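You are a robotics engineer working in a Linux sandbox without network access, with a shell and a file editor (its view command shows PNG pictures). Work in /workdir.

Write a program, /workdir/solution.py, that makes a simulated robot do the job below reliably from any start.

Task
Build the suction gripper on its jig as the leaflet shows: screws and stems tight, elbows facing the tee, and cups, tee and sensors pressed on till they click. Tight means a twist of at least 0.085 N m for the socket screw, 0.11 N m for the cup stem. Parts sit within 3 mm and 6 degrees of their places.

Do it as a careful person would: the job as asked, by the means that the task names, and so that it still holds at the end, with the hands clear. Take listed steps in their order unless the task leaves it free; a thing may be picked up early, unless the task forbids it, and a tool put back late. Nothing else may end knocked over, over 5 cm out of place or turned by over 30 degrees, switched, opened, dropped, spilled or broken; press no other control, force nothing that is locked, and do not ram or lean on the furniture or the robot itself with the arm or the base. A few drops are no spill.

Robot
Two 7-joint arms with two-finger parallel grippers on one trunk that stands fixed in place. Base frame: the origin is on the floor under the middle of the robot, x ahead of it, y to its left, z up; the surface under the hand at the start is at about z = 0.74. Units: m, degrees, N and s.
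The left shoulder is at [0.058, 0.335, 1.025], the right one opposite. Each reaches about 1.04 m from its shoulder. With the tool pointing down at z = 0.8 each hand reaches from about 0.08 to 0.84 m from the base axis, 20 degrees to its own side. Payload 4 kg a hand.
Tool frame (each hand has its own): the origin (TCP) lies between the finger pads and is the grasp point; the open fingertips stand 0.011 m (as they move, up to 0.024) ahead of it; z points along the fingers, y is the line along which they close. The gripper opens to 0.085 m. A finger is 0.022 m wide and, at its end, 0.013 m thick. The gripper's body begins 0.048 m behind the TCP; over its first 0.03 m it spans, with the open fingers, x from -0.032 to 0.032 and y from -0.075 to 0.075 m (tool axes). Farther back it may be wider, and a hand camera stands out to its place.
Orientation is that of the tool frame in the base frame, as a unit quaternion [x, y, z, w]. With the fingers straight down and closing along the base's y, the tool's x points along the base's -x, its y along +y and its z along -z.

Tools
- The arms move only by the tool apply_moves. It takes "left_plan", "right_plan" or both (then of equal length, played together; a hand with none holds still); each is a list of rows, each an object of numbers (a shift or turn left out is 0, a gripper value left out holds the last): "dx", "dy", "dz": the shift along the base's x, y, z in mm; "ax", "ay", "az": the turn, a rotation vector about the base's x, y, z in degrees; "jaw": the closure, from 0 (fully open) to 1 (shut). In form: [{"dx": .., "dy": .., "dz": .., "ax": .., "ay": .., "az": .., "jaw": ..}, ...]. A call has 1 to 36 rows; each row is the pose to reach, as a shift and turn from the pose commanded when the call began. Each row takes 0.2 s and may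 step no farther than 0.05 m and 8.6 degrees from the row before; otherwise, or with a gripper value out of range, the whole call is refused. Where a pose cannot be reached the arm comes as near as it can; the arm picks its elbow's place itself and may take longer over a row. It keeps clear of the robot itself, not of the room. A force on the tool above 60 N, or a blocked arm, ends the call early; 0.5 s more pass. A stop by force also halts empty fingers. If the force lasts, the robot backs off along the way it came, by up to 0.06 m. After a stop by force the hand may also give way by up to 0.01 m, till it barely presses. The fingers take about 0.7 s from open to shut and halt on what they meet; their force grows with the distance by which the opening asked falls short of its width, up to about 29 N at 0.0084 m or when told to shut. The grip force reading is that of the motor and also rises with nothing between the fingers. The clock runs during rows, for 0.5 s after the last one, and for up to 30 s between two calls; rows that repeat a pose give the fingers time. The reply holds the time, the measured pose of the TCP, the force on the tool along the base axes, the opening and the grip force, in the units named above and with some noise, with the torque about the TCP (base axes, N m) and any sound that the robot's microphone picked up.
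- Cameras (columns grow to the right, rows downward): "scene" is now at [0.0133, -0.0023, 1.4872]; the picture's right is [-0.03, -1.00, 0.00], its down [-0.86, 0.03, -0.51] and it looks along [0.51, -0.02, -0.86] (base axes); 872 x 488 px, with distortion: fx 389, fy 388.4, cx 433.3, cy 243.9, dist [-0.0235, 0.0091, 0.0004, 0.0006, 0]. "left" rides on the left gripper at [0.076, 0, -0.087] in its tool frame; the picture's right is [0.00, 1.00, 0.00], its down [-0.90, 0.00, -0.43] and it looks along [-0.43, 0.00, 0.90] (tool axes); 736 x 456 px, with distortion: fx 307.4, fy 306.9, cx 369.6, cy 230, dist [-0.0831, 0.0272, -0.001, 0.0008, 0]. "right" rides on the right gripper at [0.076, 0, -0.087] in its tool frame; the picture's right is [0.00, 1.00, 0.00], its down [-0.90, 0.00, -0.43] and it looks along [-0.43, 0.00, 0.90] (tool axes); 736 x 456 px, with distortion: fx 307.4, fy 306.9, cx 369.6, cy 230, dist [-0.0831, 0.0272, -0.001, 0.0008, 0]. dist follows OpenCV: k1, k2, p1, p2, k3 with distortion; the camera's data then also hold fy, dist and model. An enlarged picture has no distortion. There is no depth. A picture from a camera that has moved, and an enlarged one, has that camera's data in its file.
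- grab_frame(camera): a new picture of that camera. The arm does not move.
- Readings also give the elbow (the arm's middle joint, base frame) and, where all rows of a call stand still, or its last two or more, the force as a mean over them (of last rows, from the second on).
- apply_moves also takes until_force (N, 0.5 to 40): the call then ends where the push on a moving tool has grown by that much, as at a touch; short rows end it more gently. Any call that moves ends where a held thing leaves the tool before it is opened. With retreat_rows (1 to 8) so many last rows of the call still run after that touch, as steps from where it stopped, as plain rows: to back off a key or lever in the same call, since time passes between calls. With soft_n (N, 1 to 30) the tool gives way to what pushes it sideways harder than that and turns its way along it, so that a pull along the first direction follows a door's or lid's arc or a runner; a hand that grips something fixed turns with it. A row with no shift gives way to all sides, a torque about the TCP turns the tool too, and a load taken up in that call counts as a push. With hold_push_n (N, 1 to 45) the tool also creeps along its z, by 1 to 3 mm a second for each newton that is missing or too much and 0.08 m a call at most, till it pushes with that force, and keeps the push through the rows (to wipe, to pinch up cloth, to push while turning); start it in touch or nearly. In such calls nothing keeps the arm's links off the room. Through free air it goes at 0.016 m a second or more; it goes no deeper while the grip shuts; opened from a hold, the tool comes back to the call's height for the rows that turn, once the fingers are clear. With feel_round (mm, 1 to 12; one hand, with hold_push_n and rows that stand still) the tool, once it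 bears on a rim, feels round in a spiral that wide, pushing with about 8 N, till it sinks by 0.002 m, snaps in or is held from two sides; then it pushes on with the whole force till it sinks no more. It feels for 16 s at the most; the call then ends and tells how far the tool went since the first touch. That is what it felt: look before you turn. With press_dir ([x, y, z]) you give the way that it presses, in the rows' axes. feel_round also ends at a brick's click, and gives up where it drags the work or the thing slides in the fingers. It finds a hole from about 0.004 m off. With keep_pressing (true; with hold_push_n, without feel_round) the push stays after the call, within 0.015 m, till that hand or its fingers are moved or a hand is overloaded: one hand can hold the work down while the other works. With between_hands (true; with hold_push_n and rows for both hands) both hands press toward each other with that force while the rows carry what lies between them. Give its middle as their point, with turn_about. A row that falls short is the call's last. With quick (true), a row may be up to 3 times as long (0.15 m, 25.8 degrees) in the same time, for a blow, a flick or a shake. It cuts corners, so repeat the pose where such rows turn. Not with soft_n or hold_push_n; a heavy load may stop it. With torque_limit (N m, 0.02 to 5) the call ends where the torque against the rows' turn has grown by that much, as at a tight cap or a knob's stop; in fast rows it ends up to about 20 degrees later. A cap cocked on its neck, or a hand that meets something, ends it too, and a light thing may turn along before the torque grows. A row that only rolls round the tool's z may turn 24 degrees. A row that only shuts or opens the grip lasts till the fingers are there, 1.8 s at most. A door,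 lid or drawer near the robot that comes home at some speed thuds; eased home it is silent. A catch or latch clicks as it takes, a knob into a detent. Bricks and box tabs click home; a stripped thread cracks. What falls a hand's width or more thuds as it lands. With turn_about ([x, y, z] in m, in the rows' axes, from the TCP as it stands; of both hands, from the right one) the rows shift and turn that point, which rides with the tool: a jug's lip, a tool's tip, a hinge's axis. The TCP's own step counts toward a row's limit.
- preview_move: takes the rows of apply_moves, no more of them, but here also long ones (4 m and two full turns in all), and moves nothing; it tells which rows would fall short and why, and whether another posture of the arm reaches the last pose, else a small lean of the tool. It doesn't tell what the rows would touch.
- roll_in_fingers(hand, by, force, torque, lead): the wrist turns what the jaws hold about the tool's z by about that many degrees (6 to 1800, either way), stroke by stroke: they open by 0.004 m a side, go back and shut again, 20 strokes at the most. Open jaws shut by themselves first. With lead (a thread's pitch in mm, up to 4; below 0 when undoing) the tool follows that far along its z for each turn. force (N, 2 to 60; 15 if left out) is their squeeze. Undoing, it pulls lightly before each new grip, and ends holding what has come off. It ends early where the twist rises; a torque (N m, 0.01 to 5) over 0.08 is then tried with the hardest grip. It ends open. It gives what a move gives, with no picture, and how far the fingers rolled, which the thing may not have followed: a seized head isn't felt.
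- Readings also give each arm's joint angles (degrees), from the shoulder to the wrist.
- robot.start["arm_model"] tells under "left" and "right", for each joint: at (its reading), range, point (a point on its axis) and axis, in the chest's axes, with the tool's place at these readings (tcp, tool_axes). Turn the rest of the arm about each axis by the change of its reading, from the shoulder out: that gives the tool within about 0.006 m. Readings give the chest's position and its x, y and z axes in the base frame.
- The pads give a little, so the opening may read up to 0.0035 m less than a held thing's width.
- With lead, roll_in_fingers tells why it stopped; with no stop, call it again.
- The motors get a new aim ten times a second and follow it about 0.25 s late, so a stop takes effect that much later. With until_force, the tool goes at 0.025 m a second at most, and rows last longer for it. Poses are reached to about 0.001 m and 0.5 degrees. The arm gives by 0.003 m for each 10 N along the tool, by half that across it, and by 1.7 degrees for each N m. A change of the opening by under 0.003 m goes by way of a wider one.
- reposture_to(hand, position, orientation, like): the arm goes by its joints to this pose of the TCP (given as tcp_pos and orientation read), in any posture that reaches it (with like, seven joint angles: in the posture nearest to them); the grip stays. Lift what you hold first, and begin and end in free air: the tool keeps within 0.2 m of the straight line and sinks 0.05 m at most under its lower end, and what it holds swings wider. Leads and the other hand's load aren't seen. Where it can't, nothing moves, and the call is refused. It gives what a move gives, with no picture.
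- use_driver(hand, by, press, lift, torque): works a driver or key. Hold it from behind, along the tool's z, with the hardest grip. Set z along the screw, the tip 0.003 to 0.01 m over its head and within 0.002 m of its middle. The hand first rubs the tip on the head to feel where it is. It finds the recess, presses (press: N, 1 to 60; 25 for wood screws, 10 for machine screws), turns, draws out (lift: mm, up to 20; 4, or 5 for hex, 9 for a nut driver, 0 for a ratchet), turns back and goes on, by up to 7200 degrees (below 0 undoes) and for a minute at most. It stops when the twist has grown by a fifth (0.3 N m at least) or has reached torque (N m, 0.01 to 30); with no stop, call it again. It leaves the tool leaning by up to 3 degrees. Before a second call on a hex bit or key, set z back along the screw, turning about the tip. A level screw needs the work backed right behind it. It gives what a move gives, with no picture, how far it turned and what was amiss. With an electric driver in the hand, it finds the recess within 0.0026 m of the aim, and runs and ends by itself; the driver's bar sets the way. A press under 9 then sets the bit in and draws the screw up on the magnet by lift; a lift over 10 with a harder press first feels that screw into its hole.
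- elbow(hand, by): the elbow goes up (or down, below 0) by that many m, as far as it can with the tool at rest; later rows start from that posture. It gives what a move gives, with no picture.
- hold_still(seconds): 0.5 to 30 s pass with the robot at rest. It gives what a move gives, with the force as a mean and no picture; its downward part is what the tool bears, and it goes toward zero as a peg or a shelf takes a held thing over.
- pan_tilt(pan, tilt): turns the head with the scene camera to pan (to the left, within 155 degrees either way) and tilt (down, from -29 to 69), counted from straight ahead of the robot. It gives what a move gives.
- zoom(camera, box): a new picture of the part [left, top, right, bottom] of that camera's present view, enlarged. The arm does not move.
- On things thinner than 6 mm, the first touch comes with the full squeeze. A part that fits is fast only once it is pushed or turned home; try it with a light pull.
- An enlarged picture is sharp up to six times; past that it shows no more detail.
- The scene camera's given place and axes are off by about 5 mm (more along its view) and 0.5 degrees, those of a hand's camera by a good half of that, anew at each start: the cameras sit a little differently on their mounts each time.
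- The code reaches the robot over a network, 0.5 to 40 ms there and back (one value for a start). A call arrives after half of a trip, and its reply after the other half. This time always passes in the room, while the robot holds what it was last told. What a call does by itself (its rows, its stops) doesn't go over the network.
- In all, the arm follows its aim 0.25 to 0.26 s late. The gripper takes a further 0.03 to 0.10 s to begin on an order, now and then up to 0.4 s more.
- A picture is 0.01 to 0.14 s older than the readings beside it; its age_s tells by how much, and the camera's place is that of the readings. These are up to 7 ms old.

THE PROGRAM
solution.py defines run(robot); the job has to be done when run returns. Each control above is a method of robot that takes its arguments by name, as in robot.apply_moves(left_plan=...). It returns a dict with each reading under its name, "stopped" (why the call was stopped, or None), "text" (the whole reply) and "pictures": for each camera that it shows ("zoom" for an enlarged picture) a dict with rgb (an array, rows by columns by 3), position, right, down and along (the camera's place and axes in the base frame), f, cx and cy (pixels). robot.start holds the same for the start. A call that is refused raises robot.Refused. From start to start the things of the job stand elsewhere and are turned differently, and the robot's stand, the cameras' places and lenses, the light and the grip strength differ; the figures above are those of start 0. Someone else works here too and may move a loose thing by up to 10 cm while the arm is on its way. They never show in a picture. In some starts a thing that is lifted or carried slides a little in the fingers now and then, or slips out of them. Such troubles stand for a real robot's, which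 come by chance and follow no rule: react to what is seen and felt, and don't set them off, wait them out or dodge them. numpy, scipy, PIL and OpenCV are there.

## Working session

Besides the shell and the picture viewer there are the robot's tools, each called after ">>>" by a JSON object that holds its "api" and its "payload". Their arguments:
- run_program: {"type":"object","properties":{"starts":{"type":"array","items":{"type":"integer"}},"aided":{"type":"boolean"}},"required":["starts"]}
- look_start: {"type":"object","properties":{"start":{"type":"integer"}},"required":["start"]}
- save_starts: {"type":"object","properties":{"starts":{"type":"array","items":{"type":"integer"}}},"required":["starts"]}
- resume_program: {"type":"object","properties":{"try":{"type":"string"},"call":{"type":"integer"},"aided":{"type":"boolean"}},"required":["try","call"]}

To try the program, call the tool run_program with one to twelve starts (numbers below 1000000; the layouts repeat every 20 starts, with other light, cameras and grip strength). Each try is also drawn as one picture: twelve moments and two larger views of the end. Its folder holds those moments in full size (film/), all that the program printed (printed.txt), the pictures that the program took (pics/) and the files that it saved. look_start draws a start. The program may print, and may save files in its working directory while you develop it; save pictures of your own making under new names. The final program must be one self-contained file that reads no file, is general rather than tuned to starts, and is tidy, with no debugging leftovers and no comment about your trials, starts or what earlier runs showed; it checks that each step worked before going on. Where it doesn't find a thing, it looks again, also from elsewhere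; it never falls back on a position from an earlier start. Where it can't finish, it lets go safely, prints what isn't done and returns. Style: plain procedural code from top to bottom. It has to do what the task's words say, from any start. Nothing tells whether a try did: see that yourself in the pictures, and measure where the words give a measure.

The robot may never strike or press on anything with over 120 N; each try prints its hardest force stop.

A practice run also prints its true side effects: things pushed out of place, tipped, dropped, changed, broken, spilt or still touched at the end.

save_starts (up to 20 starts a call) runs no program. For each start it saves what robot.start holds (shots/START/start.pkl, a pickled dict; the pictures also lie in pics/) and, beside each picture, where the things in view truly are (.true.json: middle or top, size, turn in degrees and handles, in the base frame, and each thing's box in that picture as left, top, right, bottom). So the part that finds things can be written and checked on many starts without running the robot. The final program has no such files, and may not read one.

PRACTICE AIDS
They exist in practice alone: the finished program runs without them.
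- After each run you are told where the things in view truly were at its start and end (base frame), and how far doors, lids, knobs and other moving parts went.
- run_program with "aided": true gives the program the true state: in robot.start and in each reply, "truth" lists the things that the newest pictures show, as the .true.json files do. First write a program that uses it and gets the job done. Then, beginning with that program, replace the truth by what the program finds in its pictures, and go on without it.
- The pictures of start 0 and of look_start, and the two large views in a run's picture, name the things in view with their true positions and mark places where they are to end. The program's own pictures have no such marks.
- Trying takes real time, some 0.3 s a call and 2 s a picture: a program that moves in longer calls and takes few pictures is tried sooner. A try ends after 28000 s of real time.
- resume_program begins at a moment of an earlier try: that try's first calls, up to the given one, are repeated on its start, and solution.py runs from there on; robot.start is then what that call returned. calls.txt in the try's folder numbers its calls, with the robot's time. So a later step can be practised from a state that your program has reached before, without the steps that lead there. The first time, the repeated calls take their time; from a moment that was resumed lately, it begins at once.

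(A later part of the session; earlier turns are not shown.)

>>> {"api": "run_program", "payload": {"starts": [100,101,102,103,104,105,106,107,108,109,110,111], "aided": false}}

```text
start 100: the program ran to its end; ended at 1017 s after 508 calls; force stops 0; side effects: none; picture: runs/034_start100/film.png
truly, at the start (base frame, m): head block middle [0.432, -0.237, 0.76], turned -149.0 degrees; cross bar middle [0.561, 0.036, 0.76], turned -108.0 degrees; dowel pin middle [0.408, 0.215, 0.757], turned -93.0 degrees; banjo elbow middle [0.314, 0.04, 0.746], turned 118.0 degrees; brass spacer middle [0.313, -0.008, 0.745], turned -120.0 degrees; dowel pin middle [0.463, 0.211, 0.757], turned -93.0 degrees; banjo elbow middle [0.601, -0.137, 0.746], turned -100.0 degrees; brass spacer middle [0.642, 0.105, 0.745], turned 146.0 degrees; socket screw middle [0.414, 0.322, 0.755], turned -93.0 degrees; socket screw middle [0.411, 0.269, 0.755], turned -93.0 degrees; cup stem middle [0.469, 0.319, 0.772], turned -93.0 degrees; cup stem middle [0.466, 0.265, 0.772], turned -93.0 degrees; suction cup middle [0.538, -0.176, 0.749], turned -25.0 degrees; suction cup middle [0.344, -0.277, 0.749], turned 108.0 degrees; plate sensor middle [0.524, 0.316, 0.773], turned -93.0 degrees; plate sensor middle [0.521, 0.262, 0.773], turned -93.0 degrees
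truly, at the end (base frame, m): head block middle [0.41, 0.05, 0.802], turned -92.0 degrees; cross bar middle [0.41, 0.05, 0.826], turned -89.0 degrees; dowel pin middle [0.424, 0.05, 0.822], turned -77.0 degrees; banjo elbow middle [0.41, 0.099, 0.849], turned -87.0 degrees; brass spacer middle [0.41, -0.005, 0.86], turned -54.0 degrees; dowel pin middle [0.396, 0.051, 0.822], turned 26.0 degrees; banjo elbow middle [0.41, 0.002, 0.849], turned 92.0 degrees; brass spacer middle [0.409, 0.105, 0.86], turned 102.0 degrees; socket screw middle [0.41, 0.068, 0.826], turned -1.0 degrees; socket screw middle [0.409, 0.032, 0.826], turned 72.0 degrees; cup stem middle [0.409, 0.105, 0.848], turned -113.0 degrees; cup stem middle [0.41, -0.005, 0.848], turned -114.0 degrees; suction cup middle [0.409, 0.105, 0.874], turned 38.0 degrees; suction cup middle [0.41, -0.005, 0.874], turned 152.0 degrees; plate sensor middle [0.409, 0.137, 0.849], turned -177.0 degrees; plate sensor middle [0.411, -0.037, 0.85], turned 180.0 degrees
The gripper is built.

start 101: the program ran to its end; ended at 1063 s after 523 calls; force stops 0; side effects: none; picture: runs/034_start101/film.png
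truly, at the start (base frame, m): head block middle [0.364, -0.306, 0.76], turned 177.0 degrees; cross bar middle [0.62, -0.1, 0.76], turned -90.0 degrees; dowel pin middle [0.425, 0.075, 0.757], turned -86.0 degrees; banjo elbow middle [0.56, -0.138, 0.746], turned -68.0 degrees; brass spacer middle [0.557, -0.042, 0.745], turned -124.0 degrees; dowel pin middle [0.48, 0.078, 0.757], turned -86.0 degrees; banjo elbow middle [0.578, -0.251, 0.746], turned 71.0 degrees; brass spacer middle [0.578, -0.395, 0.745], turned 128.0 degrees; socket screw middle [0.418, 0.182, 0.755], turned -86.0 degrees; socket screw middle [0.421, 0.128, 0.755], turned -86.0 degrees; cup stem middle [0.473, 0.186, 0.772], turned -86.0 degrees; cup stem middle [0.476, 0.132, 0.772], turned -86.0 degrees; suction cup middle [0.467, -0.377, 0.749], turned 115.0 degrees; suction cup middle [0.547, -0.343, 0.749], turned 2.0 degrees; plate sensor middle [0.528, 0.189, 0.773], turned -86.0 degrees; plate sensor middle [0.531, 0.135, 0.773], turned -86.0 degrees
truly, at the end (base frame, m): head block middle [0.46, -0.1, 0.802], turned -90.0 degrees; cross bar middle [0.46, -0.1, 0.826], turned -90.0 degrees; dowel pin middle [0.474, -0.1, 0.822], turned 43.0 degrees; banjo elbow middle [0.46, -0.148, 0.849], turned 89.0 degrees; brass spacer middle [0.46, -0.155, 0.86], turned 160.0 degrees; dowel pin middle [0.446, -0.1, 0.822], turned -31.0 degrees; banjo elbow middle [0.46, -0.051, 0.849], turned -91.0 degrees; brass spacer middle [0.46, -0.045, 0.86], turned -141.0 degrees; socket screw middle [0.46, -0.082, 0.826], turned 82.0 degrees; socket screw middle [0.46, -0.118, 0.826], turned 82.0 degrees; cup stem middle [0.46, -0.045, 0.848], turned -99.0 degrees; cup stem middle [0.46, -0.155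, 0.848], turned -84.0 degrees; suction cup middle [0.46, -0.155, 0.874], turned -167.0 degrees; suction cup middle [0.46, -0.045, 0.874], turned 90.0 degrees; plate sensor middle [0.46, -0.013, 0.85], turned -178.0 degrees; plate sensor middle [0.46, -0.187, 0.849], turned -46.0 degrees
The gripper is built.

start 102: the program ran to its end; ended at 990 s after 479 calls; force stops 0; side effects: none; picture: runs/034_start102/film.png
truly, at the start (base frame, m): head block middle [0.348, -0.359, 0.76], turned 84.0 degrees; cross bar middle [0.545, -0.048, 0.76], turned -82.0 degrees; banjo elbow middle [0.379, -0.145, 0.746], turned -121.0 degrees; brass spacer middle [0.519, -0.246, 0.745], turned 171.0 degrees; banjo elbow middle [0.489, -0.365, 0.746], turned -58.0 degrees; brass spacer middle [0.288, -0.119, 0.745], turned -4.0 degrees; cup stem middle [0.388, 0.312, 0.772], turned -103.0 degrees; cup stem middle [0.376, 0.26, 0.772], turned -103.0 degrees; suction cup middle [0.616, -0.017, 0.749], turned -74.0 degrees; suction cup middle [0.29, -0.024, 0.749], turned 104.0 degrees; plate sensor middle [0.442, 0.3, 0.773], turned -103.0 degrees; plate sensor middle [0.43, 0.247, 0.773], turned -103.0 degrees; tube tee middle [0.473, 0.196, 0.765], turned -103.0 degrees; t-handle hex key middle [0.501, 0.291, 0.803], turned -103.0 degrees; parts rack middle [0.402, 0.254, 0.765], turned -103.0 degrees; quill jig middle [0.41, 0.0, 0.771], turned -90.0 degrees
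truly, at the end (base frame, m): head block middle [0.41, 0.0, 0.802], turned 90.0 degrees; cross bar middle [0.41, 0.0, 0.826], turned -90.0 degrees; banjo elbow middle [0.41, -0.048, 0.849], turned 88.0 degrees; brass spacer middle [0.409, 0.055, 0.86], turned -113.0 degrees; dowel pin middle [0.396, 0.0, 0.822], turned -16.0 degrees; banjo elbow middle [0.41, 0.049, 0.849], turned -91.0 degrees; brass spacer middle [0.41, -0.055, 0.86], turned 9.0 degrees; socket screw middle [0.41, 0.018, 0.826], turned 8.0 degrees; socket screw middle [0.41, -0.018, 0.826], turned 66.0 degrees; cup stem middle [0.41, 0.055, 0.848], turned -112.0 degrees; cup stem middle [0.41, -0.055, 0.848], turned -98.0 degrees; suction cup middle [0.41, 0.055, 0.874], turned -104.0 degrees; suction cup middle [0.41, -0.055, 0.874], turned 118.0 degrees; plate sensor middle [0.409, 0.087, 0.849], turned -180.0 degrees; plate sensor middle [0.41, -0.087, 0.849], turned 0.0 degrees; tube tee middle [0.41, 0.0, 0.842], turned 90.0 degrees
The gripper is built.

start 103: the program ran to its end; ended at 1202 s after 552 calls; force stops 0; side effects: none; picture: runs/034_start103/film.png
truly, at the start (base frame, m): head block middle [0.581, -0.169, 0.76], turned 168.0 degrees; cross bar middle [0.679, 0.038, 0.76], turned -89.0 degrees; dowel pin middle [0.486, 0.244, 0.757], turned -92.0 degrees; banjo elbow middle [0.504, -0.138, 0.746], turned 118.0 degrees; brass spacer middle [0.679, -0.184, 0.745], turned -97.0 degrees; dowel pin middle [0.541, 0.242, 0.757], turned -92.0 degrees; banjo elbow middle [0.407, 0.075, 0.746], turned 126.0 degrees; brass spacer middle [0.689, -0.105, 0.745], turned -137.0 degrees; socket screw middle [0.49, 0.352, 0.755], turned -92.0 degrees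; socket screw middle [0.488, 0.298, 0.755], turned -92.0 degrees; cup stem middle [0.545, 0.35, 0.772], turned -92.0 degrees; cup stem middle [0.543, 0.296, 0.772], turned -92.0 degrees; suction cup middle [0.454, -0.294, 0.749], turned -42.0 degrees; suction cup middle [0.595, 0.006, 0.749], turned -178.0 degrees; plate sensor middle [0.6, 0.348, 0.773], turned -92.0 degrees; plate sensor middle [0.598, 0.294, 0.773], turned -92.0 degrees
truly, at the end (base frame, m): head block middle [0.51, 0.05, 0.802], turned -90.0 degrees; cross bar middle [0.51, 0.05, 0.826], turned -90.0 degrees; dowel pin middle [0.524, 0.05, 0.822], turned -77.0 degrees; banjo elbow middle [0.51, 0.002, 0.849], turned 91.0 degrees; brass spacer middle [0.509, 0.105, 0.86], turned -30.0 degrees; dowel pin middle [0.496, 0.05, 0.822], turned -65.0 degrees; banjo elbow middle [0.509, 0.098, 0.849], turned -89.0 degrees; brass spacer middle [0.51, -0.005, 0.86], turned -61.0 degrees; socket screw middle [0.51, 0.068, 0.826], turned 177.0 degrees; socket screw middle [0.51, 0.032, 0.826], turned 2.0 degrees; cup stem middle [0.509, 0.105, 0.848], turned -115.0 degrees; cup stem middle [0.51, -0.005, 0.848], turned -98.0 degrees; suction cup middle [0.51, -0.005, 0.874], turned 17.0 degrees; suction cup middle [0.509, 0.105, 0.874], turned -87.0 degrees; plate sensor middle [0.509, 0.137, 0.849], turned 180.0 degrees; plate sensor middle [0.51, -0.037, 0.849], turned -180.0 degrees
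The gripper is built.

start 104: the program ran to its end; ended at 983 s after 521 calls; force stops 0; side effects: none; picture: runs/034_start104/film.png
truly, at the start (base frame, m): head block middle [0.463, -0.308, 0.76], turned -147.0 degrees; cross bar middle [0.556, 0.067, 0.76], turned -95.0 degrees; dowel pin middle [0.377, 0.248, 0.757], turned -93.0 degrees; banjo elbow middle [0.3, -0.133, 0.746], turned 6.0 degrees; brass spacer middle [0.319, -0.169, 0.745], turned 117.0 degrees; dowel pin middle [0.432, 0.246, 0.757], turned -93.0 degrees; banjo elbow middle [0.562, -0.15, 0.746], turned -25.0 degrees; brass spacer middle [0.572, -0.066, 0.745], turned -47.0 degrees; socket screw middle [0.383, 0.356, 0.755], turned -93.0 degrees; socket screw middle [0.38, 0.302, 0.755], turned -93.0 degrees; cup stem middle [0.438, 0.353, 0.772], turned -93.0 degrees; cup stem middle [0.435, 0.299, 0.772], turned -93.0 degrees; suction cup middle [0.498, -0.157, 0.749], turned 170.0 degrees; suction cup middle [0.365, -0.139, 0.749], turned 158.0 degrees; plate sensor middle [0.492, 0.351, 0.773], turned -93.0 degrees; plate sensor middle [0.49, 0.297, 0.773], turned -93.0 degrees
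truly, at the end (base frame, m): head block middle [0.41, 0.05, 0.802], turned -91.0 degrees; cross bar middle [0.41, 0.05, 0.826], turned -90.0 degrees; dowel pin middle [0.424, 0.05, 0.822], turned -62.0 degrees; banjo elbow middle [0.409, 0.098, 0.849], turned -91.0 degrees; brass spacer middle [0.41, -0.005, 0.86], turned 147.0 degrees; dowel pin middle [0.396, 0.05, 0.822], turned 5.0 degrees; banjo elbow middle [0.41, 0.002, 0.849], turned 91.0 degrees; brass spacer middle [0.409, 0.105, 0.86], turned 15.0 degrees; socket screw middle [0.41, 0.068, 0.826], turned 9.0 degrees; socket screw middle [0.41, 0.032, 0.826], turned 80.0 degrees; cup stem middle [0.409, 0.105, 0.848], turned -114.0 degrees; cup stem middle [0.41, -0.005, 0.848], turned -111.0 degrees; suction cup middle [0.409, 0.105, 0.874], turned -131.0 degrees; suction cup middle [0.41, -0.005, 0.874], turned -170.0 degrees; plate sensor middle [0.409, 0.137, 0.849], turned 1.0 degrees; plate sensor middle [0.41, -0.037, 0.85], turned -180.0 degrees
The gripper is built.

start 105: the program ran to its end; ended at 1068 s after 565 calls; force stops 0; side effects: none; picture: runs/034_start105/film.png
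truly, at the start (base frame, m): head block middle [0.361, -0.025, 0.76], turned -96.0 degrees; cross bar middle [0.599, -0.073, 0.76], turned -97.0 degrees; dowel pin middle [0.426, 0.163, 0.757], turned -89.0 degrees; banjo elbow middle [0.663, 0.131, 0.746], turned 144.0 degrees; brass spacer middle [0.614, 0.107, 0.745], turned -63.0 degrees; dowel pin middle [0.481, 0.164, 0.757], turned -89.0 degrees; banjo elbow middle [0.354, -0.212, 0.746], turned 178.0 degrees; brass spacer middle [0.487, -0.274, 0.745], turned 143.0 degrees; socket screw middle [0.424, 0.271, 0.755], turned -89.0 degrees; socket screw middle [0.425, 0.217, 0.755], turned -89.0 degrees; cup stem middle [0.479, 0.272, 0.772], turned -89.0 degrees; cup stem middle [0.48, 0.218, 0.772], turned -89.0 degrees; suction cup middle [0.634, -0.212, 0.749], turned 55.0 degrees; suction cup middle [0.667, -0.083, 0.749], turned 157.0 degrees; plate sensor middle [0.534, 0.273, 0.773], turned -89.0 degrees; plate sensor middle [0.535, 0.219, 0.773], turned -89.0 degrees
truly, at the end (base frame, m): head block middle [0.46, 0.0, 0.802], turned -92.0 degrees; cross bar middle [0.46, 0.0, 0.826], turned -89.0 degrees; dowel pin middle [0.474, 0.0, 0.822], turned -71.0 degrees; banjo elbow middle [0.461, -0.048, 0.849], turned 90.0 degrees; brass spacer middle [0.461, -0.055, 0.86], turned -92.0 degrees; dowel pin middle [0.446, 0.0, 0.822], turned -104.0 degrees; banjo elbow middle [0.46, 0.048, 0.849], turned -89.0 degrees; brass spacer middle [0.46, 0.055, 0.86], turned -142.0 degrees; socket screw middle [0.461, 0.018, 0.826], turned 71.0 degrees; socket screw middle [0.459, -0.018, 0.826], turned 65.0 degrees; cup stem middle [0.46, 0.055, 0.848], turned -94.0 degrees; cup stem middle [0.461, -0.055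, 0.848], turned -94.0 degrees; suction cup middle [0.461, -0.055, 0.874], turned 131.0 degrees; suction cup middle [0.46, 0.055, 0.874], turned -127.0 degrees; plate sensor middle [0.459, 0.086, 0.851], turned -178.0 degrees; plate sensor middle [0.461, -0.087, 0.849], turned -179.0 degrees
The gripper is built.

start 106: the program ran to its end; ended at 1113 s after 574 calls; force stops 0; side effects: none; picture: runs/034_start106/film.png
truly, at the start (base frame, m): head block middle [0.434, -0.308, 0.76], turned -117.0 degrees; cross bar middle [0.588, 0.026, 0.76], turned -88.0 degrees; dowel pin middle [0.386, 0.204, 0.757], turned -81.0 degrees; banjo elbow middle [0.353, 0.035, 0.746], turned -132.0 degrees; brass spacer middle [0.654, 0.131, 0.745], turned 67.0 degrees; dowel pin middle [0.441, 0.213, 0.757], turned -81.0 degrees; banjo elbow middle [0.539, -0.236, 0.746], turned -142.0 degrees; brass spacer middle [0.656, -0.222, 0.745], turned -112.0 degrees; socket screw middle [0.369, 0.311, 0.755], turned -81.0 degrees; socket screw middle [0.378, 0.257, 0.755], turned -81.0 degrees; cup stem middle [0.424, 0.319, 0.772], turned -81.0 degrees; cup stem middle [0.432, 0.266, 0.772], turned -81.0 degrees; suction cup middle [0.524, -0.148, 0.749], turned 53.0 degrees; suction cup middle [0.629, -0.284, 0.749], turned 28.0 degrees; plate sensor middle [0.478, 0.328, 0.773], turned -81.0 degrees; plate sensor middle [0.487, 0.275, 0.773], turned -81.0 degrees
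truly, at the end (base frame, m): head block middle [0.46, 0.0, 0.802], turned -89.0 degrees; cross bar middle [0.46, 0.0, 0.826], turned -89.0 degrees; dowel pin middle [0.474, 0.0, 0.822], turned -27.0 degrees; banjo elbow middle [0.461, -0.048, 0.849], turned 91.0 degrees; brass spacer middle [0.46, 0.055, 0.86], turned 23.0 degrees; dowel pin middle [0.446, 0.0, 0.822], turned -51.0 degrees; banjo elbow middle [0.46, 0.048, 0.849], turned -89.0 degrees; brass spacer middle [0.461, -0.055, 0.86], turned -20.0 degrees; socket screw middle [0.46, 0.018, 0.826], turned 66.0 degrees; socket screw middle [0.46, -0.018, 0.826], turned 68.0 degrees; cup stem middle [0.459, 0.055, 0.848], turned -97.0 degrees; cup stem middle [0.461, -0.055, 0.848], turned -83.0 degrees; suction cup middle [0.461, -0.055, 0.874], turned 144.0 degrees; suction cup middle [0.459, 0.055, 0.874], turned 116.0 degrees; plate sensor middle [0.459, 0.087, 0.849], turned 179.0 degrees; plate sensor middle [0.461, -0.087, 0.85], turned 0.0 degrees
The gripper is built.

start 107: the program ran to its end; ended at 1093 s after 520 calls; force stops 0; side effects: none; picture: runs/034_start107/film.png
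truly, at the start (base frame, m): head block middle [0.595, -0.129, 0.76], turned -88.0 degrees; cross bar middle [0.619, 0.014, 0.76], turned -88.0 degrees; dowel pin middle [0.383, 0.152, 0.757], turned -86.0 degrees; banjo elbow middle [0.348, -0.195, 0.746], turned 111.0 degrees; brass spacer middle [0.688, -0.187, 0.745], turned -161.0 degrees; dowel pin middle [0.438, 0.156, 0.757], turned -86.0 degrees; banjo elbow middle [0.53, -0.272, 0.746], turned -132.0 degrees; brass spacer middle [0.472, -0.132, 0.745], turned 36.0 degrees; socket screw middle [0.374, 0.26, 0.755], turned -86.0 degrees; socket screw middle [0.379, 0.206, 0.755], turned -86.0 degrees; cup stem middle [0.429, 0.264, 0.772], turned -86.0 degrees; cup stem middle [0.433, 0.21, 0.772], turned -86.0 degrees; suction cup middle [0.48, -0.342, 0.749], turned 49.0 degrees; suction cup middle [0.678, -0.113, 0.749], turned 23.0 degrees; plate sensor middle [0.484, 0.268, 0.773], turned -86.0 degrees; plate sensor middle [0.488, 0.214, 0.773], turned -86.0 degrees
truly, at the end (base frame, m): head block middle [0.46, 0.0, 0.802], turned -90.0 degrees; cross bar middle [0.459, 0.0, 0.826], turned -90.0 degrees; dowel pin middle [0.474, 0.0, 0.822], turned -69.0 degrees; banjo elbow middle [0.459, -0.049, 0.849], turned 90.0 degrees; brass spacer middle [0.459, 0.055, 0.86], turned -69.0 degrees; dowel pin middle [0.446, 0.0, 0.822], turned -22.0 degrees; banjo elbow middle [0.459, 0.048, 0.849], turned -89.0 degrees; brass spacer middle [0.459, -0.055, 0.86], turned 90.0 degrees; socket screw middle [0.46, 0.018, 0.826], turned 75.0 degrees; socket screw middle [0.46, -0.018, 0.826], turned 65.0 degrees; cup stem middle [0.459, 0.055, 0.848], turned -94.0 degrees; cup stem middle [0.46, -0.055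, 0.848], turned -84.0 degrees; suction cup middle [0.46, -0.055, 0.874], turned 123.0 degrees; suction cup middle [0.459, 0.055, 0.874], turned 96.0 degrees; plate sensor middle [0.459, 0.087, 0.85], turned -178.0 degrees; plate sensor middle [0.46, -0.089, 0.854], turned -168.0 degrees
The gripper is built.

start 108: the program ran to its end; ended at 1585 s after 1002 calls; force stops 0; side effects: none; picture: runs/034_start108/film.png
truly, at the start (base frame, m): head block middle [0.576, -0.18, 0.76], turned -3.0 degrees; cross bar middle [0.469, -0.066, 0.76], turned -95.0 degrees; dowel pin middle [0.338, 0.107, 0.757], turned -64.0 degrees; banjo elbow middle [0.555, 0.049, 0.746], turned -22.0 degrees; brass spacer middle [0.438, -0.331, 0.745], turned 123.0 degrees; dowel pin middle [0.388, 0.131, 0.757], turned -64.0 degrees; banjo elbow middle [0.239, -0.18, 0.746], turned -138.0 degrees; brass spacer middle [0.328, -0.275, 0.745], turned 112.0 degrees; cup stem middle [0.34, 0.228, 0.772], turned -64.0 degrees; cup stem middle [0.364, 0.18, 0.772], turned -64.0 degrees; suction cup middle [0.413, -0.29, 0.749], turned 114.0 degrees; suction cup middle [0.353, -0.216, 0.749], turned 134.0 degrees; plate sensor middle [0.39, 0.252, 0.773], turned -64.0 degrees; plate sensor middle [0.413, 0.204, 0.773], turned -64.0 degrees; tube tee middle [0.48, 0.191, 0.765], turned -64.0 degrees; t-handle hex key middle [0.442, 0.282, 0.803], turned -64.0 degrees
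truly, at the end (base frame, m): head block middle [0.36, -0.05, 0.802], turned 90.0 degrees; cross bar middle [0.36, -0.05, 0.826], turned -90.0 degrees; banjo elbow middle [0.36, -0.098, 0.849], turned 92.0 degrees; brass spacer middle [0.36, 0.005, 0.86], turned -141.0 degrees; dowel pin middle [0.346, -0.05, 0.822], turned -101.0 degrees; banjo elbow middle [0.359, -0.001, 0.849], turned -92.0 degrees; brass spacer middle [0.36, -0.105, 0.86], turned 143.0 degrees; socket screw middle [0.36, -0.032, 0.826], turned 112.0 degrees; socket screw middle [0.36, -0.068, 0.826], turned 93.0 degrees; cup stem middle [0.359, 0.005, 0.848], turned -71.0 degrees; cup stem middle [0.36, -0.105, 0.848], turned -71.0 degrees; suction cup middle [0.36, -0.105, 0.874], turned 172.0 degrees; suction cup middle [0.359, 0.005, 0.874], turned 164.0 degrees; plate sensor middle [0.359, 0.037, 0.85], turned 145.0 degrees; plate sensor middle [0.36, -0.137, 0.85], turned 152.0 degrees; tube tee middle [0.36, -0.05, 0.842], turned 90.0 degrees
The gripper is built.

start 109: the program ran to its end; ended at 1246 s after 564 calls; force stops 0; side effects: none; picture: runs/034_start109/film.png
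truly, at the start (base frame, m): head block middle [0.66, -0.372, 0.76], turned -130.0 degrees; cross bar middle [0.628, -0.037, 0.76], turned -86.0 degrees; dowel pin middle [0.361, 0.124, 0.757], turned -92.0 degrees; banjo elbow middle [0.65, 0.112, 0.746], turned 48.0 degrees; brass spacer middle [0.675, -0.297, 0.745], turned 33.0 degrees; dowel pin middle [0.416, 0.122, 0.757], turned -92.0 degrees; banjo elbow middle [0.574, -0.203, 0.746], turned 40.0 degrees; brass spacer middle [0.462, -0.193, 0.745], turned 98.0 degrees; socket screw middle [0.365, 0.232, 0.755], turned -92.0 degrees; socket screw middle [0.363, 0.178, 0.755], turned -92.0 degrees; cup stem middle [0.42, 0.23, 0.772], turned -92.0 degrees; cup stem middle [0.418, 0.176, 0.772], turned -92.0 degrees; suction cup middle [0.345, -0.23, 0.749], turned 128.0 degrees; suction cup middle [0.401, -0.265, 0.749], turned -110.0 degrees; plate sensor middle [0.475, 0.229, 0.773], turned -92.0 degrees; plate sensor middle [0.473, 0.175, 0.773], turned -92.0 degrees
truly, at the end (base frame, m): head block middle [0.46, -0.05, 0.802], turned -92.0 degrees; cross bar middle [0.46, -0.05, 0.826], turned -90.0 degrees; dowel pin middle [0.474, -0.05, 0.822], turned -39.0 degrees; banjo elbow middle [0.46, -0.002, 0.849], turned -90.0 degrees; brass spacer middle [0.46, 0.005, 0.86], turned 125.0 degrees; dowel pin middle [0.446, -0.05, 0.822], turned -25.0 degrees; banjo elbow middle [0.46, -0.098, 0.849], turned 89.0 degrees; brass spacer middle [0.46, -0.105, 0.86], turned 172.0 degrees; socket screw middle [0.461, -0.032, 0.826], turned 77.0 degrees; socket screw middle [0.46, -0.068, 0.826], turned 178.0 degrees; cup stem middle [0.46, 0.005, 0.848], turned -108.0 degrees; cup stem middle [0.46,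 -0.105, 0.848], turned -85.0 degrees; suction cup middle [0.46, -0.105, 0.875], turned 159.0 degrees; suction cup middle [0.46, 0.005, 0.874], turned -50.0 degrees; plate sensor middle [0.46, 0.037, 0.849], turned -155.0 degrees; plate sensor middle [0.46, -0.137, 0.85], turned -164.0 degrees
The gripper is built.

start 110: the program ran to its end; ended at 941 s after 470 calls; force stops 0; side effects: none; picture: runs/034_start110/film.png
truly, at the start (base frame, m): head block middle [0.446, -0.097, 0.76], turned 161.0 degrees; cross bar middle [0.523, 0.05, 0.76], turned -93.0 degrees; dowel pin middle [0.353, 0.21, 0.757], turned -72.0 degrees; banjo elbow middle [0.392, -0.293, 0.746], turned 108.0 degrees; brass spacer middle [0.332, -0.143, 0.745], turned 9.0 degrees; dowel pin middle [0.406, 0.226, 0.757], turned -72.0 degrees; banjo elbow middle [0.533, -0.099, 0.746], turned -109.0 degrees; brass spacer middle [0.281, -0.127, 0.745], turned 2.0 degrees; socket screw middle [0.321, 0.312, 0.755], turned -72.0 degrees; socket screw middle [0.337, 0.261, 0.755], turned -72.0 degrees; cup stem middle [0.373, 0.329, 0.772], turned -72.0 degrees; cup stem middle [0.389, 0.278, 0.772], turned -72.0 degrees; suction cup middle [0.452, -0.006, 0.749], turned 56.0 degrees; suction cup middle [0.385, -0.172, 0.749], turned 116.0 degrees; plate sensor middle [0.425, 0.346, 0.773], turned -72.0 degrees; plate sensor middle [0.442, 0.294, 0.773], turned -72.0 degrees
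truly, at the end (base frame, m): head block middle [0.36, 0.05, 0.802], turned 89.0 degrees; cross bar middle [0.36, 0.05, 0.826], turned -90.0 degrees; dowel pin middle [0.374, 0.05, 0.822], turned 2.0 degrees; banjo elbow middle [0.359, 0.001, 0.849], turned 91.0 degrees; brass spacer middle [0.36, -0.005, 0.86], turned 38.0 degrees; dowel pin middle [0.346, 0.05, 0.822], turned -91.0 degrees; banjo elbow middle [0.359, 0.098, 0.849], turned -90.0 degrees; brass spacer middle [0.359, 0.105, 0.86], turned 18.0 degrees; socket screw middle [0.36, 0.068, 0.826], turned 62.0 degrees; socket screw middle [0.36, 0.032, 0.826], turned 82.0 degrees; cup stem middle [0.359, 0.105, 0.848], turned -83.0 degrees; cup stem middle [0.36, -0.005, 0.848], turned -103.0 degrees; suction cup middle [0.359, 0.105, 0.874], turned 131.0 degrees; suction cup middle [0.36, -0.005, 0.874], turned 162.0 degrees; plate sensor middle [0.359, 0.137, 0.849], turned -168.0 degrees; plate sensor middle [0.36, -0.037, 0.85], turned -43.0 degrees
The gripper is built.

start 111: the program ran to its end; ended at 1090 s after 551 calls; force stops 0; side effects: none; picture: runs/034_start111/film.png
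truly, at the start (base frame, m): head block middle [0.345, -0.264, 0.76], turned 135.0 degrees; cross bar middle [0.578, 0.007, 0.76], turned -84.0 degrees; dowel pin middle [0.331, 0.158, 0.757], turned -87.0 degrees; banjo elbow middle [0.497, -0.082, 0.746], turned -76.0 degrees; brass spacer middle [0.53, -0.129, 0.745], turned 176.0 degrees; dowel pin middle [0.386, 0.161, 0.757], turned -87.0 degrees; banjo elbow middle [0.292, -0.071, 0.746], turned -22.0 degrees; brass spacer middle [0.505, -0.188, 0.745], turned -39.0 degrees; socket screw middle [0.326, 0.266, 0.755], turned -87.0 degrees; socket screw middle [0.328, 0.212, 0.755], turned -87.0 degrees; cup stem middle [0.381, 0.269, 0.772], turned -87.0 degrees; cup stem middle [0.383, 0.215, 0.772], turned -87.0 degrees; suction cup middle [0.302, -0.179, 0.749], turned -161.0 degrees; suction cup middle [0.542, -0.309, 0.749], turned -76.0 degrees; plate sensor middle [0.436, 0.271, 0.773], turned -87.0 degrees; plate sensor middle [0.438, 0.217, 0.773], turned -87.0 degrees
truly, at the end (base frame, m): head block middle [0.41, 0.0, 0.802], turned 90.0 degrees; cross bar middle [0.41, 0.0, 0.826], turned -91.0 degrees; banjo elbow middle [0.409, -0.048, 0.849], turned 88.0 degrees; brass spacer middle [0.409, -0.055, 0.86], turned -127.0 degrees; dowel pin middle [0.396, 0.0, 0.822], turned -20.0 degrees; banjo elbow middle [0.41, 0.048, 0.849], turned -91.0 degrees; brass spacer middle [0.41, 0.055, 0.86], turned 20.0 degrees; socket screw middle [0.41, 0.018, 0.826], turned 79.0 degrees; socket screw middle [0.41, -0.018, 0.826], turned 79.0 degrees; cup stem middle [0.41, 0.055, 0.848], turned -84.0 degrees; cup stem middle [0.409, -0.055, 0.848], turned -84.0 degrees; suction cup middle [0.409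, -0.055, 0.874], turned -145.0 degrees; suction cup middle [0.41, 0.055, 0.874], turned -1.0 degrees; plate sensor middle [0.41, 0.087, 0.85], turned 180.0 degrees; plate sensor middle [0.409, -0.087, 0.85], turned -30.0 degrees; tube tee middle [0.41, 0.0, 0.842], turned 90.0 degrees
The gripper is built.
```

```bash
cd /workdir; ls runs/034_start107 runs/034_start107/film; ls runs/034_start107/pics | wc -l; ls runs/034_start107/pics | tail -30; tail -75 runs/034_start107/calls.txt | cut -c1-260
```

```text
runs/034_start107:
calls.txt
film
film.png
pics
printed.txt
solution.py

runs/034_start107/film:
00_0s.png
01_65s.png
02_94s.png
03_131s.png
04_185s.png
05_271s.png
06_342s.png
07_476s.png
08_661s.png
09_866s.png
10_962s.png
11_1093s.png
152
443_zoom.json
443_zoom.png
452_zoom.json
452_zoom.png
459_zoom.json
459_zoom.png
469_zoom.json
469_zoom.png
477_zoom.json
477_zoom.png
487_zoom.json
487_zoom.png
493_zoom.json
493_zoom.png
511_zoom.json
511_zoom.png
520_zoom.json
520_zoom.png
526_zoom.json
526_zoom.png
537_zoom.json
537_zoom.png
551_zoom.json
551_zoom.png
555_zoom.json
555_zoom.png
559_zoom.json
559_zoom.png
571_zoom.json
571_zoom.png
446 945.5 s apply_moves
447 947.0 s apply_moves
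448 948.6 s apply_moves
449 950.1 s apply_moves
450 951.6 s apply_moves
451 952.7 s apply_moves
452 953.8 s apply_moves
453 955.0 s apply_moves
454 956.1 s apply_moves
455 957.2 s apply_moves
456 958.3 s apply_moves
457 959.4 s apply_moves
458 961.5 s apply_moves
459 962.5 s apply_moves
460 962.5 s zoom
461 964.2 s apply_moves
462 967.1 s apply_moves
463 968.0 s apply_moves
464 969.0 s apply_moves
465 970.8 s apply_moves
466 974.0 s reposture_to
467 975.4 s apply_moves
468 976.3 s apply_moves
469 976.3 s zoom
470 977.5 s apply_moves
471 979.4 s apply_moves
472 980.5 s apply_moves
473 982.2 s apply_moves
474 987.1 s apply_moves
475 987.1 s zoom
476 988.6 s apply_moves
477 991.1 s apply_moves
478 992.6 s apply_moves
479 994.2 s apply_moves
480 995.7 s apply_moves
481 997.4 s apply_moves
482 998.4 s apply_moves
483 999.5 s apply_moves
484 1004.7 s reposture_to
485 1005.6 s apply_moves
486 1005.6 s zoom
487 1007.2 s apply_moves
488 1012.5 s reposture_to
489 1027.9 s reposture_to
490 1028.8 s apply_moves
491 1031.9 s apply_moves
492 1032.8 s apply_moves
493 1033.7 s apply_moves
494 1034.9 s apply_moves
495 1035.8 s apply_moves
496 1051.2 s reposture_to
497 1056.5 s reposture_to
498 1057.4 s apply_moves
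499 1057.4 s zoom
500 1059.2 s apply_moves
501 1060.7 s reposture_to
502 1061.6 s apply_moves
503 1061.6 s zoom
504 1063.3 s apply_moves
505 1064.4 s reposture_to
506 1065.3 s apply_moves
507 1065.4 s zoom
508 1067.2 s apply_moves
509 1071.9 s reposture_to
510 1073.0 s apply_moves
511 1076.1 s apply_moves
512 1077.0 s apply_moves
513 1078.0 s apply_moves
514 1079.1 s apply_moves
515 1080.2 s apply_moves
516 1084.8 s reposture_to
517 1085.8 s apply_moves
518 1085.8 s zoom
519 1087.7 s apply_moves
520 1092.6 s reposture_to
```

View /workdir/runs/034_start107/film.png

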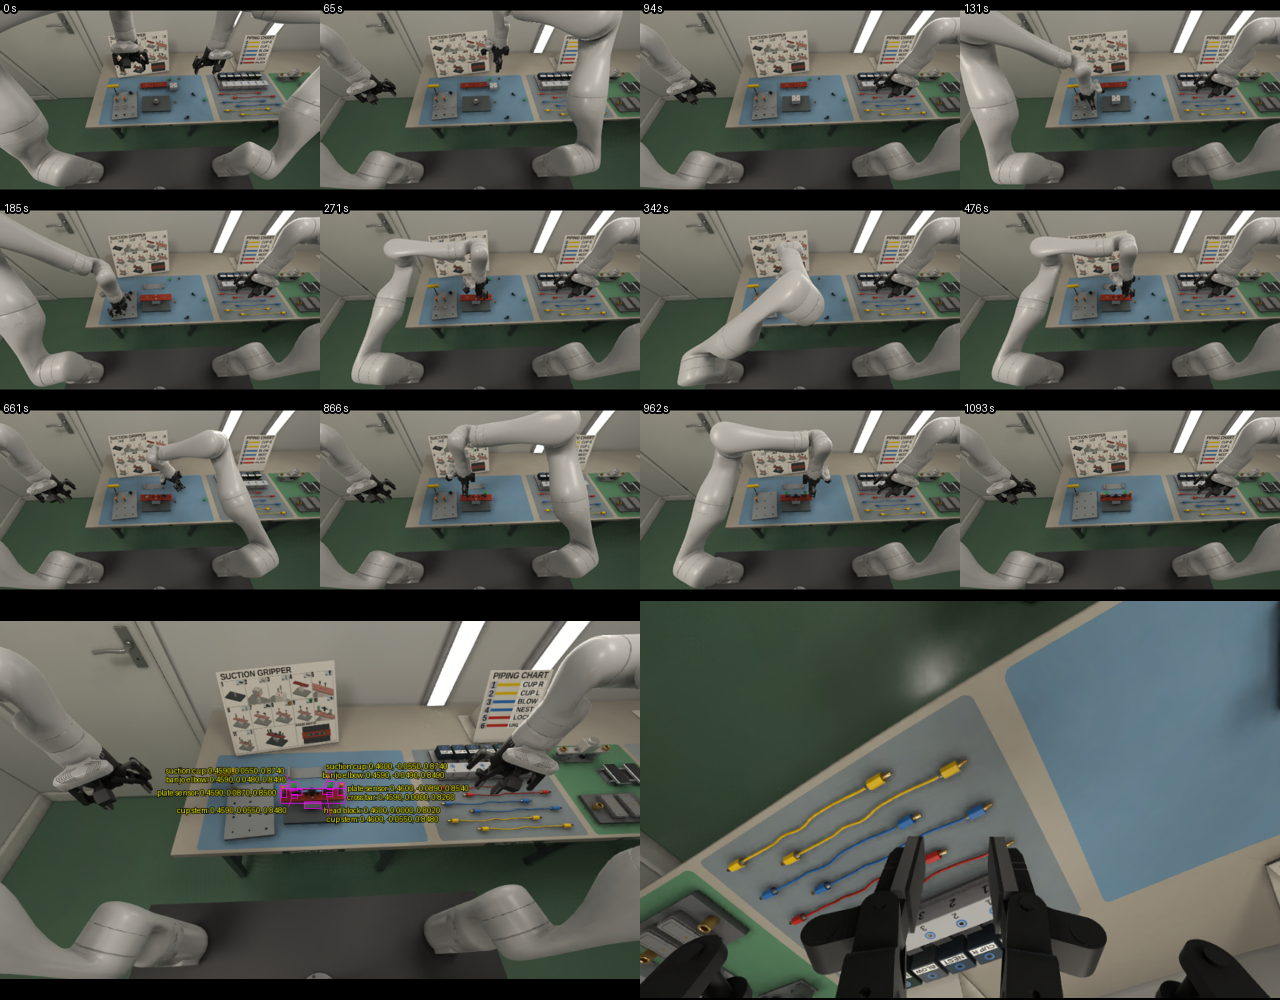

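```bash
cd /workdir; sed -n 425,447p runs/034_start107/calls.txt; cat > /tmp/m.py <<'EOF'
import sys,cv2,numpy as np
run=sys.argv[1]; ims=[]
for n in sys.argv[2:]:
    im=cv2.imread(f'/workdir/runs/{run}/pics/{n}_zoom.png'); im=cv2.resize(im,(640,397)); cv2.putText(im,n,(5,20),0,0.7,(0,255,255),2); ims.append(im)
while len(ims)%2: ims.append(np.zeros_like(ims[0]))
cv2.imwrite('/workdir/v.png',np.vstack([np.hstack(ims[i:i+2]) for i in range(0,len(ims),2)]))
EOF
python3 /tmp/m.py 034_start107 487 493 511 526 537 551 555 559; cat runs/034_start107/pics/511_zoom.json | head -40
```

```text
425 910.4 s apply_moves
426 911.9 s apply_moves
427 911.9 s zoom
428 913.7 s apply_moves
429 916.4 s apply_moves
430 918.0 s apply_moves
431 918.9 s apply_moves
432 919.9 s apply_moves
433 922.2 s apply_moves
434 925.6 s reposture_to
435 927.0 s apply_moves
436 927.9 s apply_moves
437 927.9 s zoom
438 929.1 s apply_moves
439 931.0 s apply_moves
440 931.9 s apply_moves
441 933.6 s apply_moves
442 940.0 s apply_moves
443 940.0 s zoom
444 941.6 s apply_moves
445 944.0 s apply_moves
446 945.5 s apply_moves
447 947.0 s apply_moves
{"position": [0.4584, -0.1683, 0.9792], "right": [-0.9999, 0.0111, 0.003], "down": [0.0112, 0.8828, 0.4695], "along": [0.0026, 0.4695, -0.8829], "f": 572.7, "cx": 370.5, "cy": 211.3, "age_s": 0.024}
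```

View /workdir/v.png

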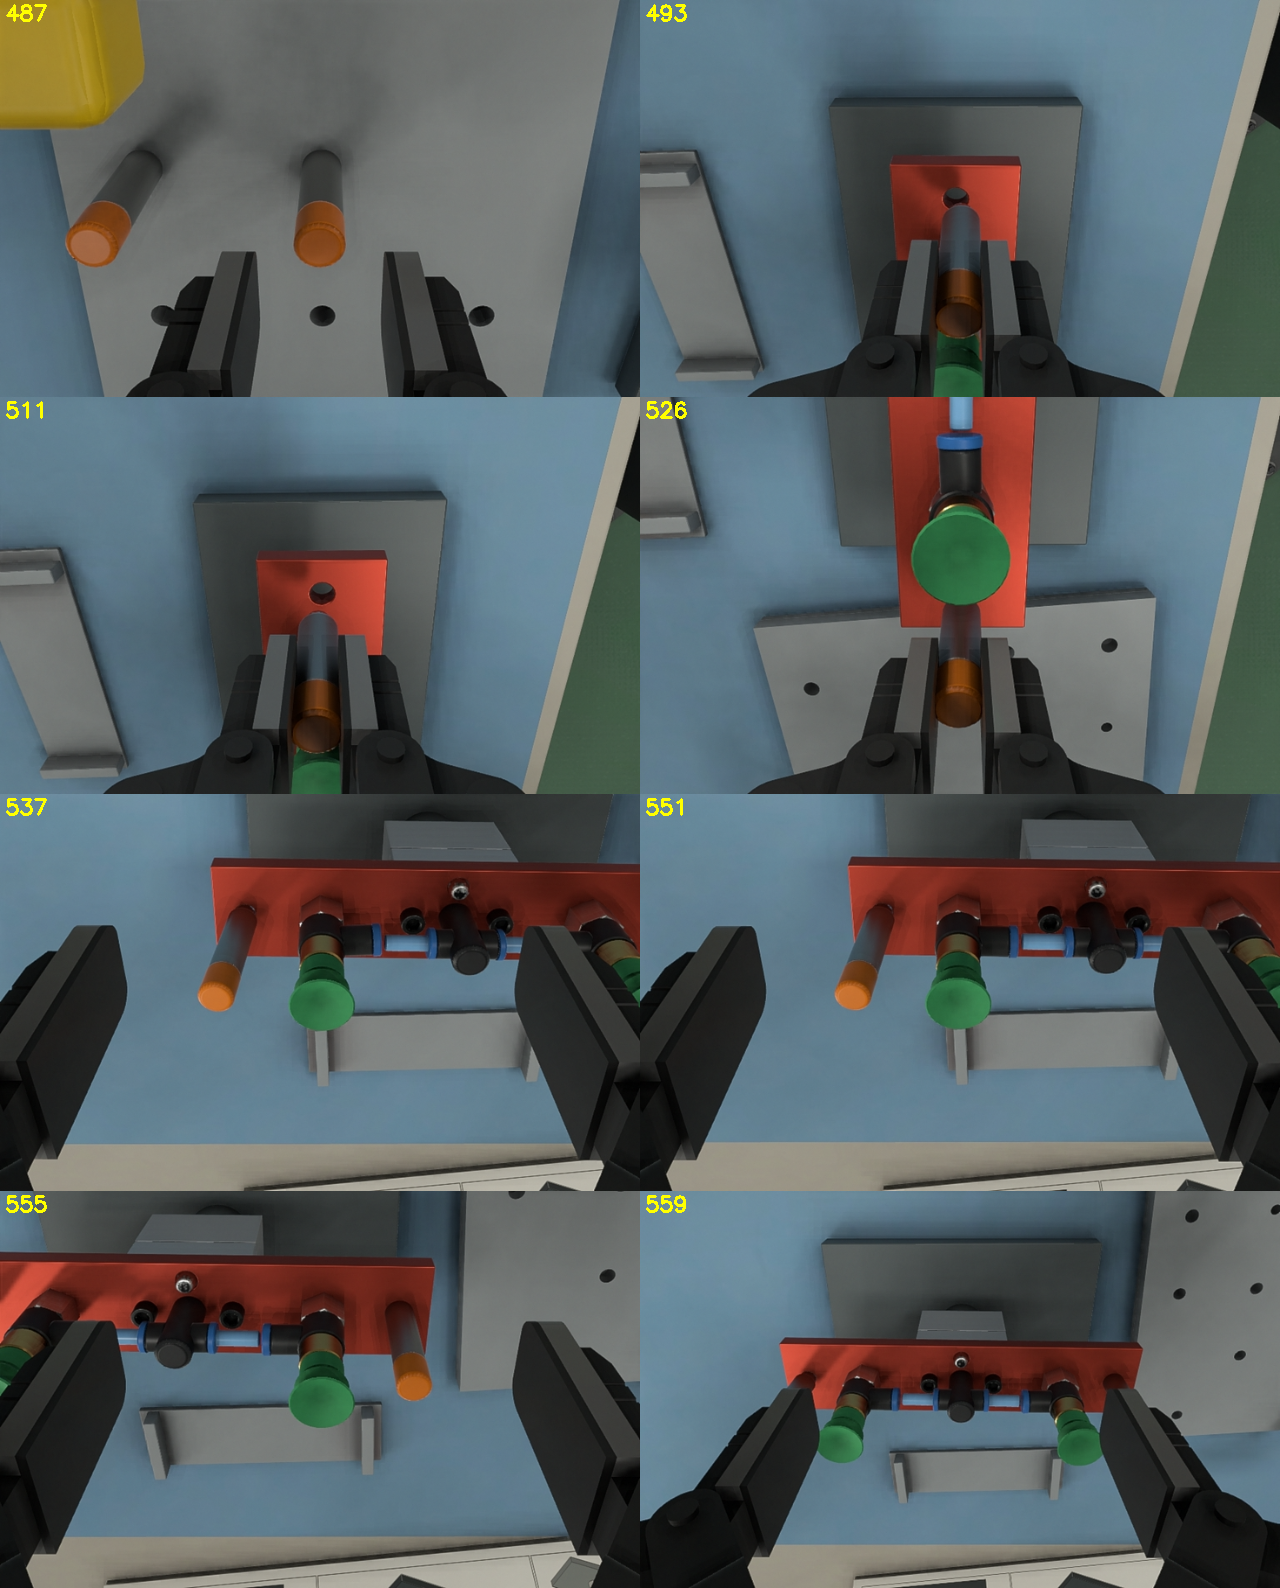

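```bash
cd /workdir; cp solution.py /tmp/solution_034.py; cat > solution.py <<'EOF'
import numpy as np
def run(robot):
    def show(tag, r):
        print(tag, r.get("clock"), np.round(np.array(r["left_tcp_pos"])*1000,1), "F", r["left_wrist_force"], r.get("left_mean force"), "op", r["left_opening"], r["left_gripper_force"], r["stopped"], [l for l in r["text"].splitlines() if "heard" in l])
    def truth():
        r=robot.zoom(camera="left", box=[184,114,552,342])
        print("    ", [(t["name"], np.round(np.array(t["centre"])*1000,1).tolist(), t["tilt"]) for t in r["truth"] if ("sensor" in t["name"] and t["centre"][1]<0) or "bar" in t["name"]])
    row=lambda **k: dict(dict(dx=0.,dy=0.,dz=0.,ax=0.,ay=0.,az=0.),**k)
    show("start", robot.start); truth()
    for f in np.linspace(8, 0.7*robot.start["left_gripper_force"], 5):
        show("press %.1f"%f, robot.apply_moves(left_plan=[row()]*5, hold_push_n=float(f))); truth()
    for i in range(7):
        show("pull", robot.apply_moves(left_plan=[row(dz=0.9)]*3)); truth()
    show("up", robot.apply_moves(left_plan=[row(dz=4.0*k) for k in (1,2,3)])); truth()
EOF
```

```text
(no output)
```

>>> {"api": "resume_program", "payload": {"try": "034_start107", "call": 445, "aided": true}}

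```text
start 107: the program ran to its end; ended at 971 s after 27 calls; force stops 0; side effects: twin sensor1 is still touched; picture: runs/035_start107/film.png
truly, at the start (base frame, m): head block middle [0.595, -0.129, 0.76], turned -88.0 degrees; cross bar middle [0.619, 0.014, 0.76], turned -88.0 degrees; dowel pin middle [0.383, 0.152, 0.757], turned -86.0 degrees; banjo elbow middle [0.348, -0.195, 0.746], turned 111.0 degrees; brass spacer middle [0.688, -0.187, 0.745], turned -161.0 degrees; dowel pin middle [0.438, 0.156, 0.757], turned -86.0 degrees; banjo elbow middle [0.53, -0.272, 0.746], turned -132.0 degrees; brass spacer middle [0.472, -0.132, 0.745], turned 36.0 degrees; socket screw middle [0.374, 0.26, 0.755], turned -86.0 degrees; socket screw middle [0.379, 0.206, 0.755], turned -86.0 degrees; cup stem middle [0.429, 0.264, 0.772], turned -86.0 degrees; cup stem middle [0.433, 0.21, 0.772], turned -86.0 degrees; suction cup middle [0.48, -0.342, 0.749], turned 49.0 degrees; suction cup middle [0.678, -0.113, 0.749], turned 23.0 degrees; plate sensor middle [0.484, 0.268, 0.773], turned -86.0 degrees; plate sensor middle [0.488, 0.214, 0.773], turned -86.0 degrees
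truly, at the end (base frame, m): head block middle [0.46, 0.0, 0.803], turned -92.0 degrees; cross bar middle [0.459, -0.001, 0.827], turned -90.0 degrees; dowel pin middle [0.474, -0.001, 0.823], turned -63.0 degrees; banjo elbow middle [0.457, -0.05, 0.836], turned 86.0 degrees; brass spacer middle [0.462, 0.052, 0.85], turned -72.0 degrees; dowel pin middle [0.446, 0.0, 0.823], turned -26.0 degrees; banjo elbow middle [0.463, 0.046, 0.839], turned -94.0 degrees; brass spacer middle [0.456, -0.057, 0.847], turned 86.0 degrees; socket screw middle [0.461, 0.017, 0.827], turned -55.0 degrees; socket screw middle [0.459, -0.019, 0.826], turned 66.0 degrees; cup stem middle [0.364, 0.044, 0.748], turned -137.0 degrees; cup stem middle [0.553, -0.077, 0.748], turned -129.0 degrees; suction cup middle [0.459, -0.057, 0.873], turned 120.0 degrees; suction cup middle [0.459, 0.053, 0.877], turned 95.0 degrees; plate sensor middle [0.484, 0.268, 0.773], turned -86.0 degrees; plate sensor middle [0.459, -0.089, 0.847], turned 179.0 degrees
0.0, -1.0, 826.0], 1), ('plate sensor', [460.0, -89.0, 853.0], 3)]
press 8.0 955.4 [459.7 -90.4 882.5] F [1.3, -1.1, 6.2] [0.71, -0.57, 5.09] op 0.0122 41.8 None []
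     [('cross bar', [460.0, -1.0, 826.0], 2), ('plate sensor', [460.0, -89.0, 851.0], 3)]
press 13.3 956.9 [458.8 -90.8 877.5] F [0.4, -1.2, 10.2] [0.18, -0.65, 8.98] op 0.0122 42.1 None ['heard: snap']
     [('cross bar', [460.0, -1.0, 827.0], 2), ('plate sensor', [460.0, -89.0, 846.0], 3)]
press 18.6 958.4 [459.3 -91.3 877.2] F [0.4, -0.3, 18.3] [-0.72, 0.06, 16.51] op 0.0122 41.6 None []
     [('cross bar', [460.0, -2.0, 827.0], 3), ('plate sensor', [460.0, -90.0, 845.0], 3)]
press 23.9 960.0 [460.5 -92.2 875.4] F [-0.2, -1.9, 22.5] [-0.42, -0.62, 21.0] op 0.0122 41.7 None []
     [('cross bar', [460.0, -2.0, 827.0], 4), ('plate sensor', [460.0, -91.0, 844.0], 4)]
press 29.3 961.5 [459.  -93.2 867.8] F [0.2, -0.9, 24.8] [-0.22, -0.84, 23.9] op 0.0119 41.5 None []
     [('cross bar', [460.0, -2.0, 827.0], 4), ('plate sensor', [460.0, -91.0, 844.0], 5)]
pull 962.7 [459.1 -93.3 867.8] F [-0.7, -0.9, 23.5] [0.03, -0.76, 22.95] op 0.0119 41.7 None []
     [('cross bar', [460.0, -2.0, 827.0], 4), ('plate sensor', [460.0, -91.0, 844.0], 5)]
pull 963.8 [459.  -93.2 867.9] F [-0.1, -1.6, 22.5] [-0.3, -1.08, 22.12] op 0.0119 41.6 None []
     [('cross bar', [460.0, -2.0, 827.0], 4), ('plate sensor', [460.0, -91.0, 844.0], 5)]
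pull 965.0 [459.3 -93.2 868. ] F [-1.7, -0.8, 21.1] [-0.86, -0.68, 21.61] op 0.0119 41.1 None []
     [('cross bar', [460.0, -2.0, 827.0], 4), ('plate sensor', [460.0, -91.0, 844.0], 5)]
pull 966.1 [459.2 -93.2 868.1] F [-0.3, -1.5, 19.6] [0.35, -1.04, 20.2] op 0.0119 42.3 None []
     [('cross bar', [460.0, -2.0, 827.0], 4), ('plate sensor', [460.0, -91.0, 844.0], 5)]
pull 967.2 [459.  -93.1 868.3] F [-0.3, -0.9, 18.6] [0.11, -1.4, 18.52] op 0.0119 41.8 None []
     [('cross bar', [460.0, -2.0, 827.0], 4), ('plate sensor', [460.0, -91.0, 845.0], 5)]
pull 968.4 [459.2 -93.  868.3] F [0.4, -0.6, 18.3] [-0.63, -1.52, 18.69] op 0.0119 42.1 None []
     [('cross bar', [460.0, -2.0, 827.0], 4), ('plate sensor', [460.0, -91.0, 845.0], 5)]
pull 969.5 [458.6 -91.5 869. ] F [-0.3, -2.8, 15.0] [-0.28, -2.82, 15.88] op 0.0119 41.6 None []
     [('cross bar', [460.0, -2.0, 827.0], 3), ('plate sensor', [460.0, -91.0, 845.0], 5)]
up 970.6 [459.6 -90.  871.4] F [1.4, -5.0, 1.6] None op 0.0119 41.9 None []
     [('cross bar', [459.0, -1.0, 827.0], 2), ('plate sensor', [459.0, -89.0, 847.0], 4)]
```

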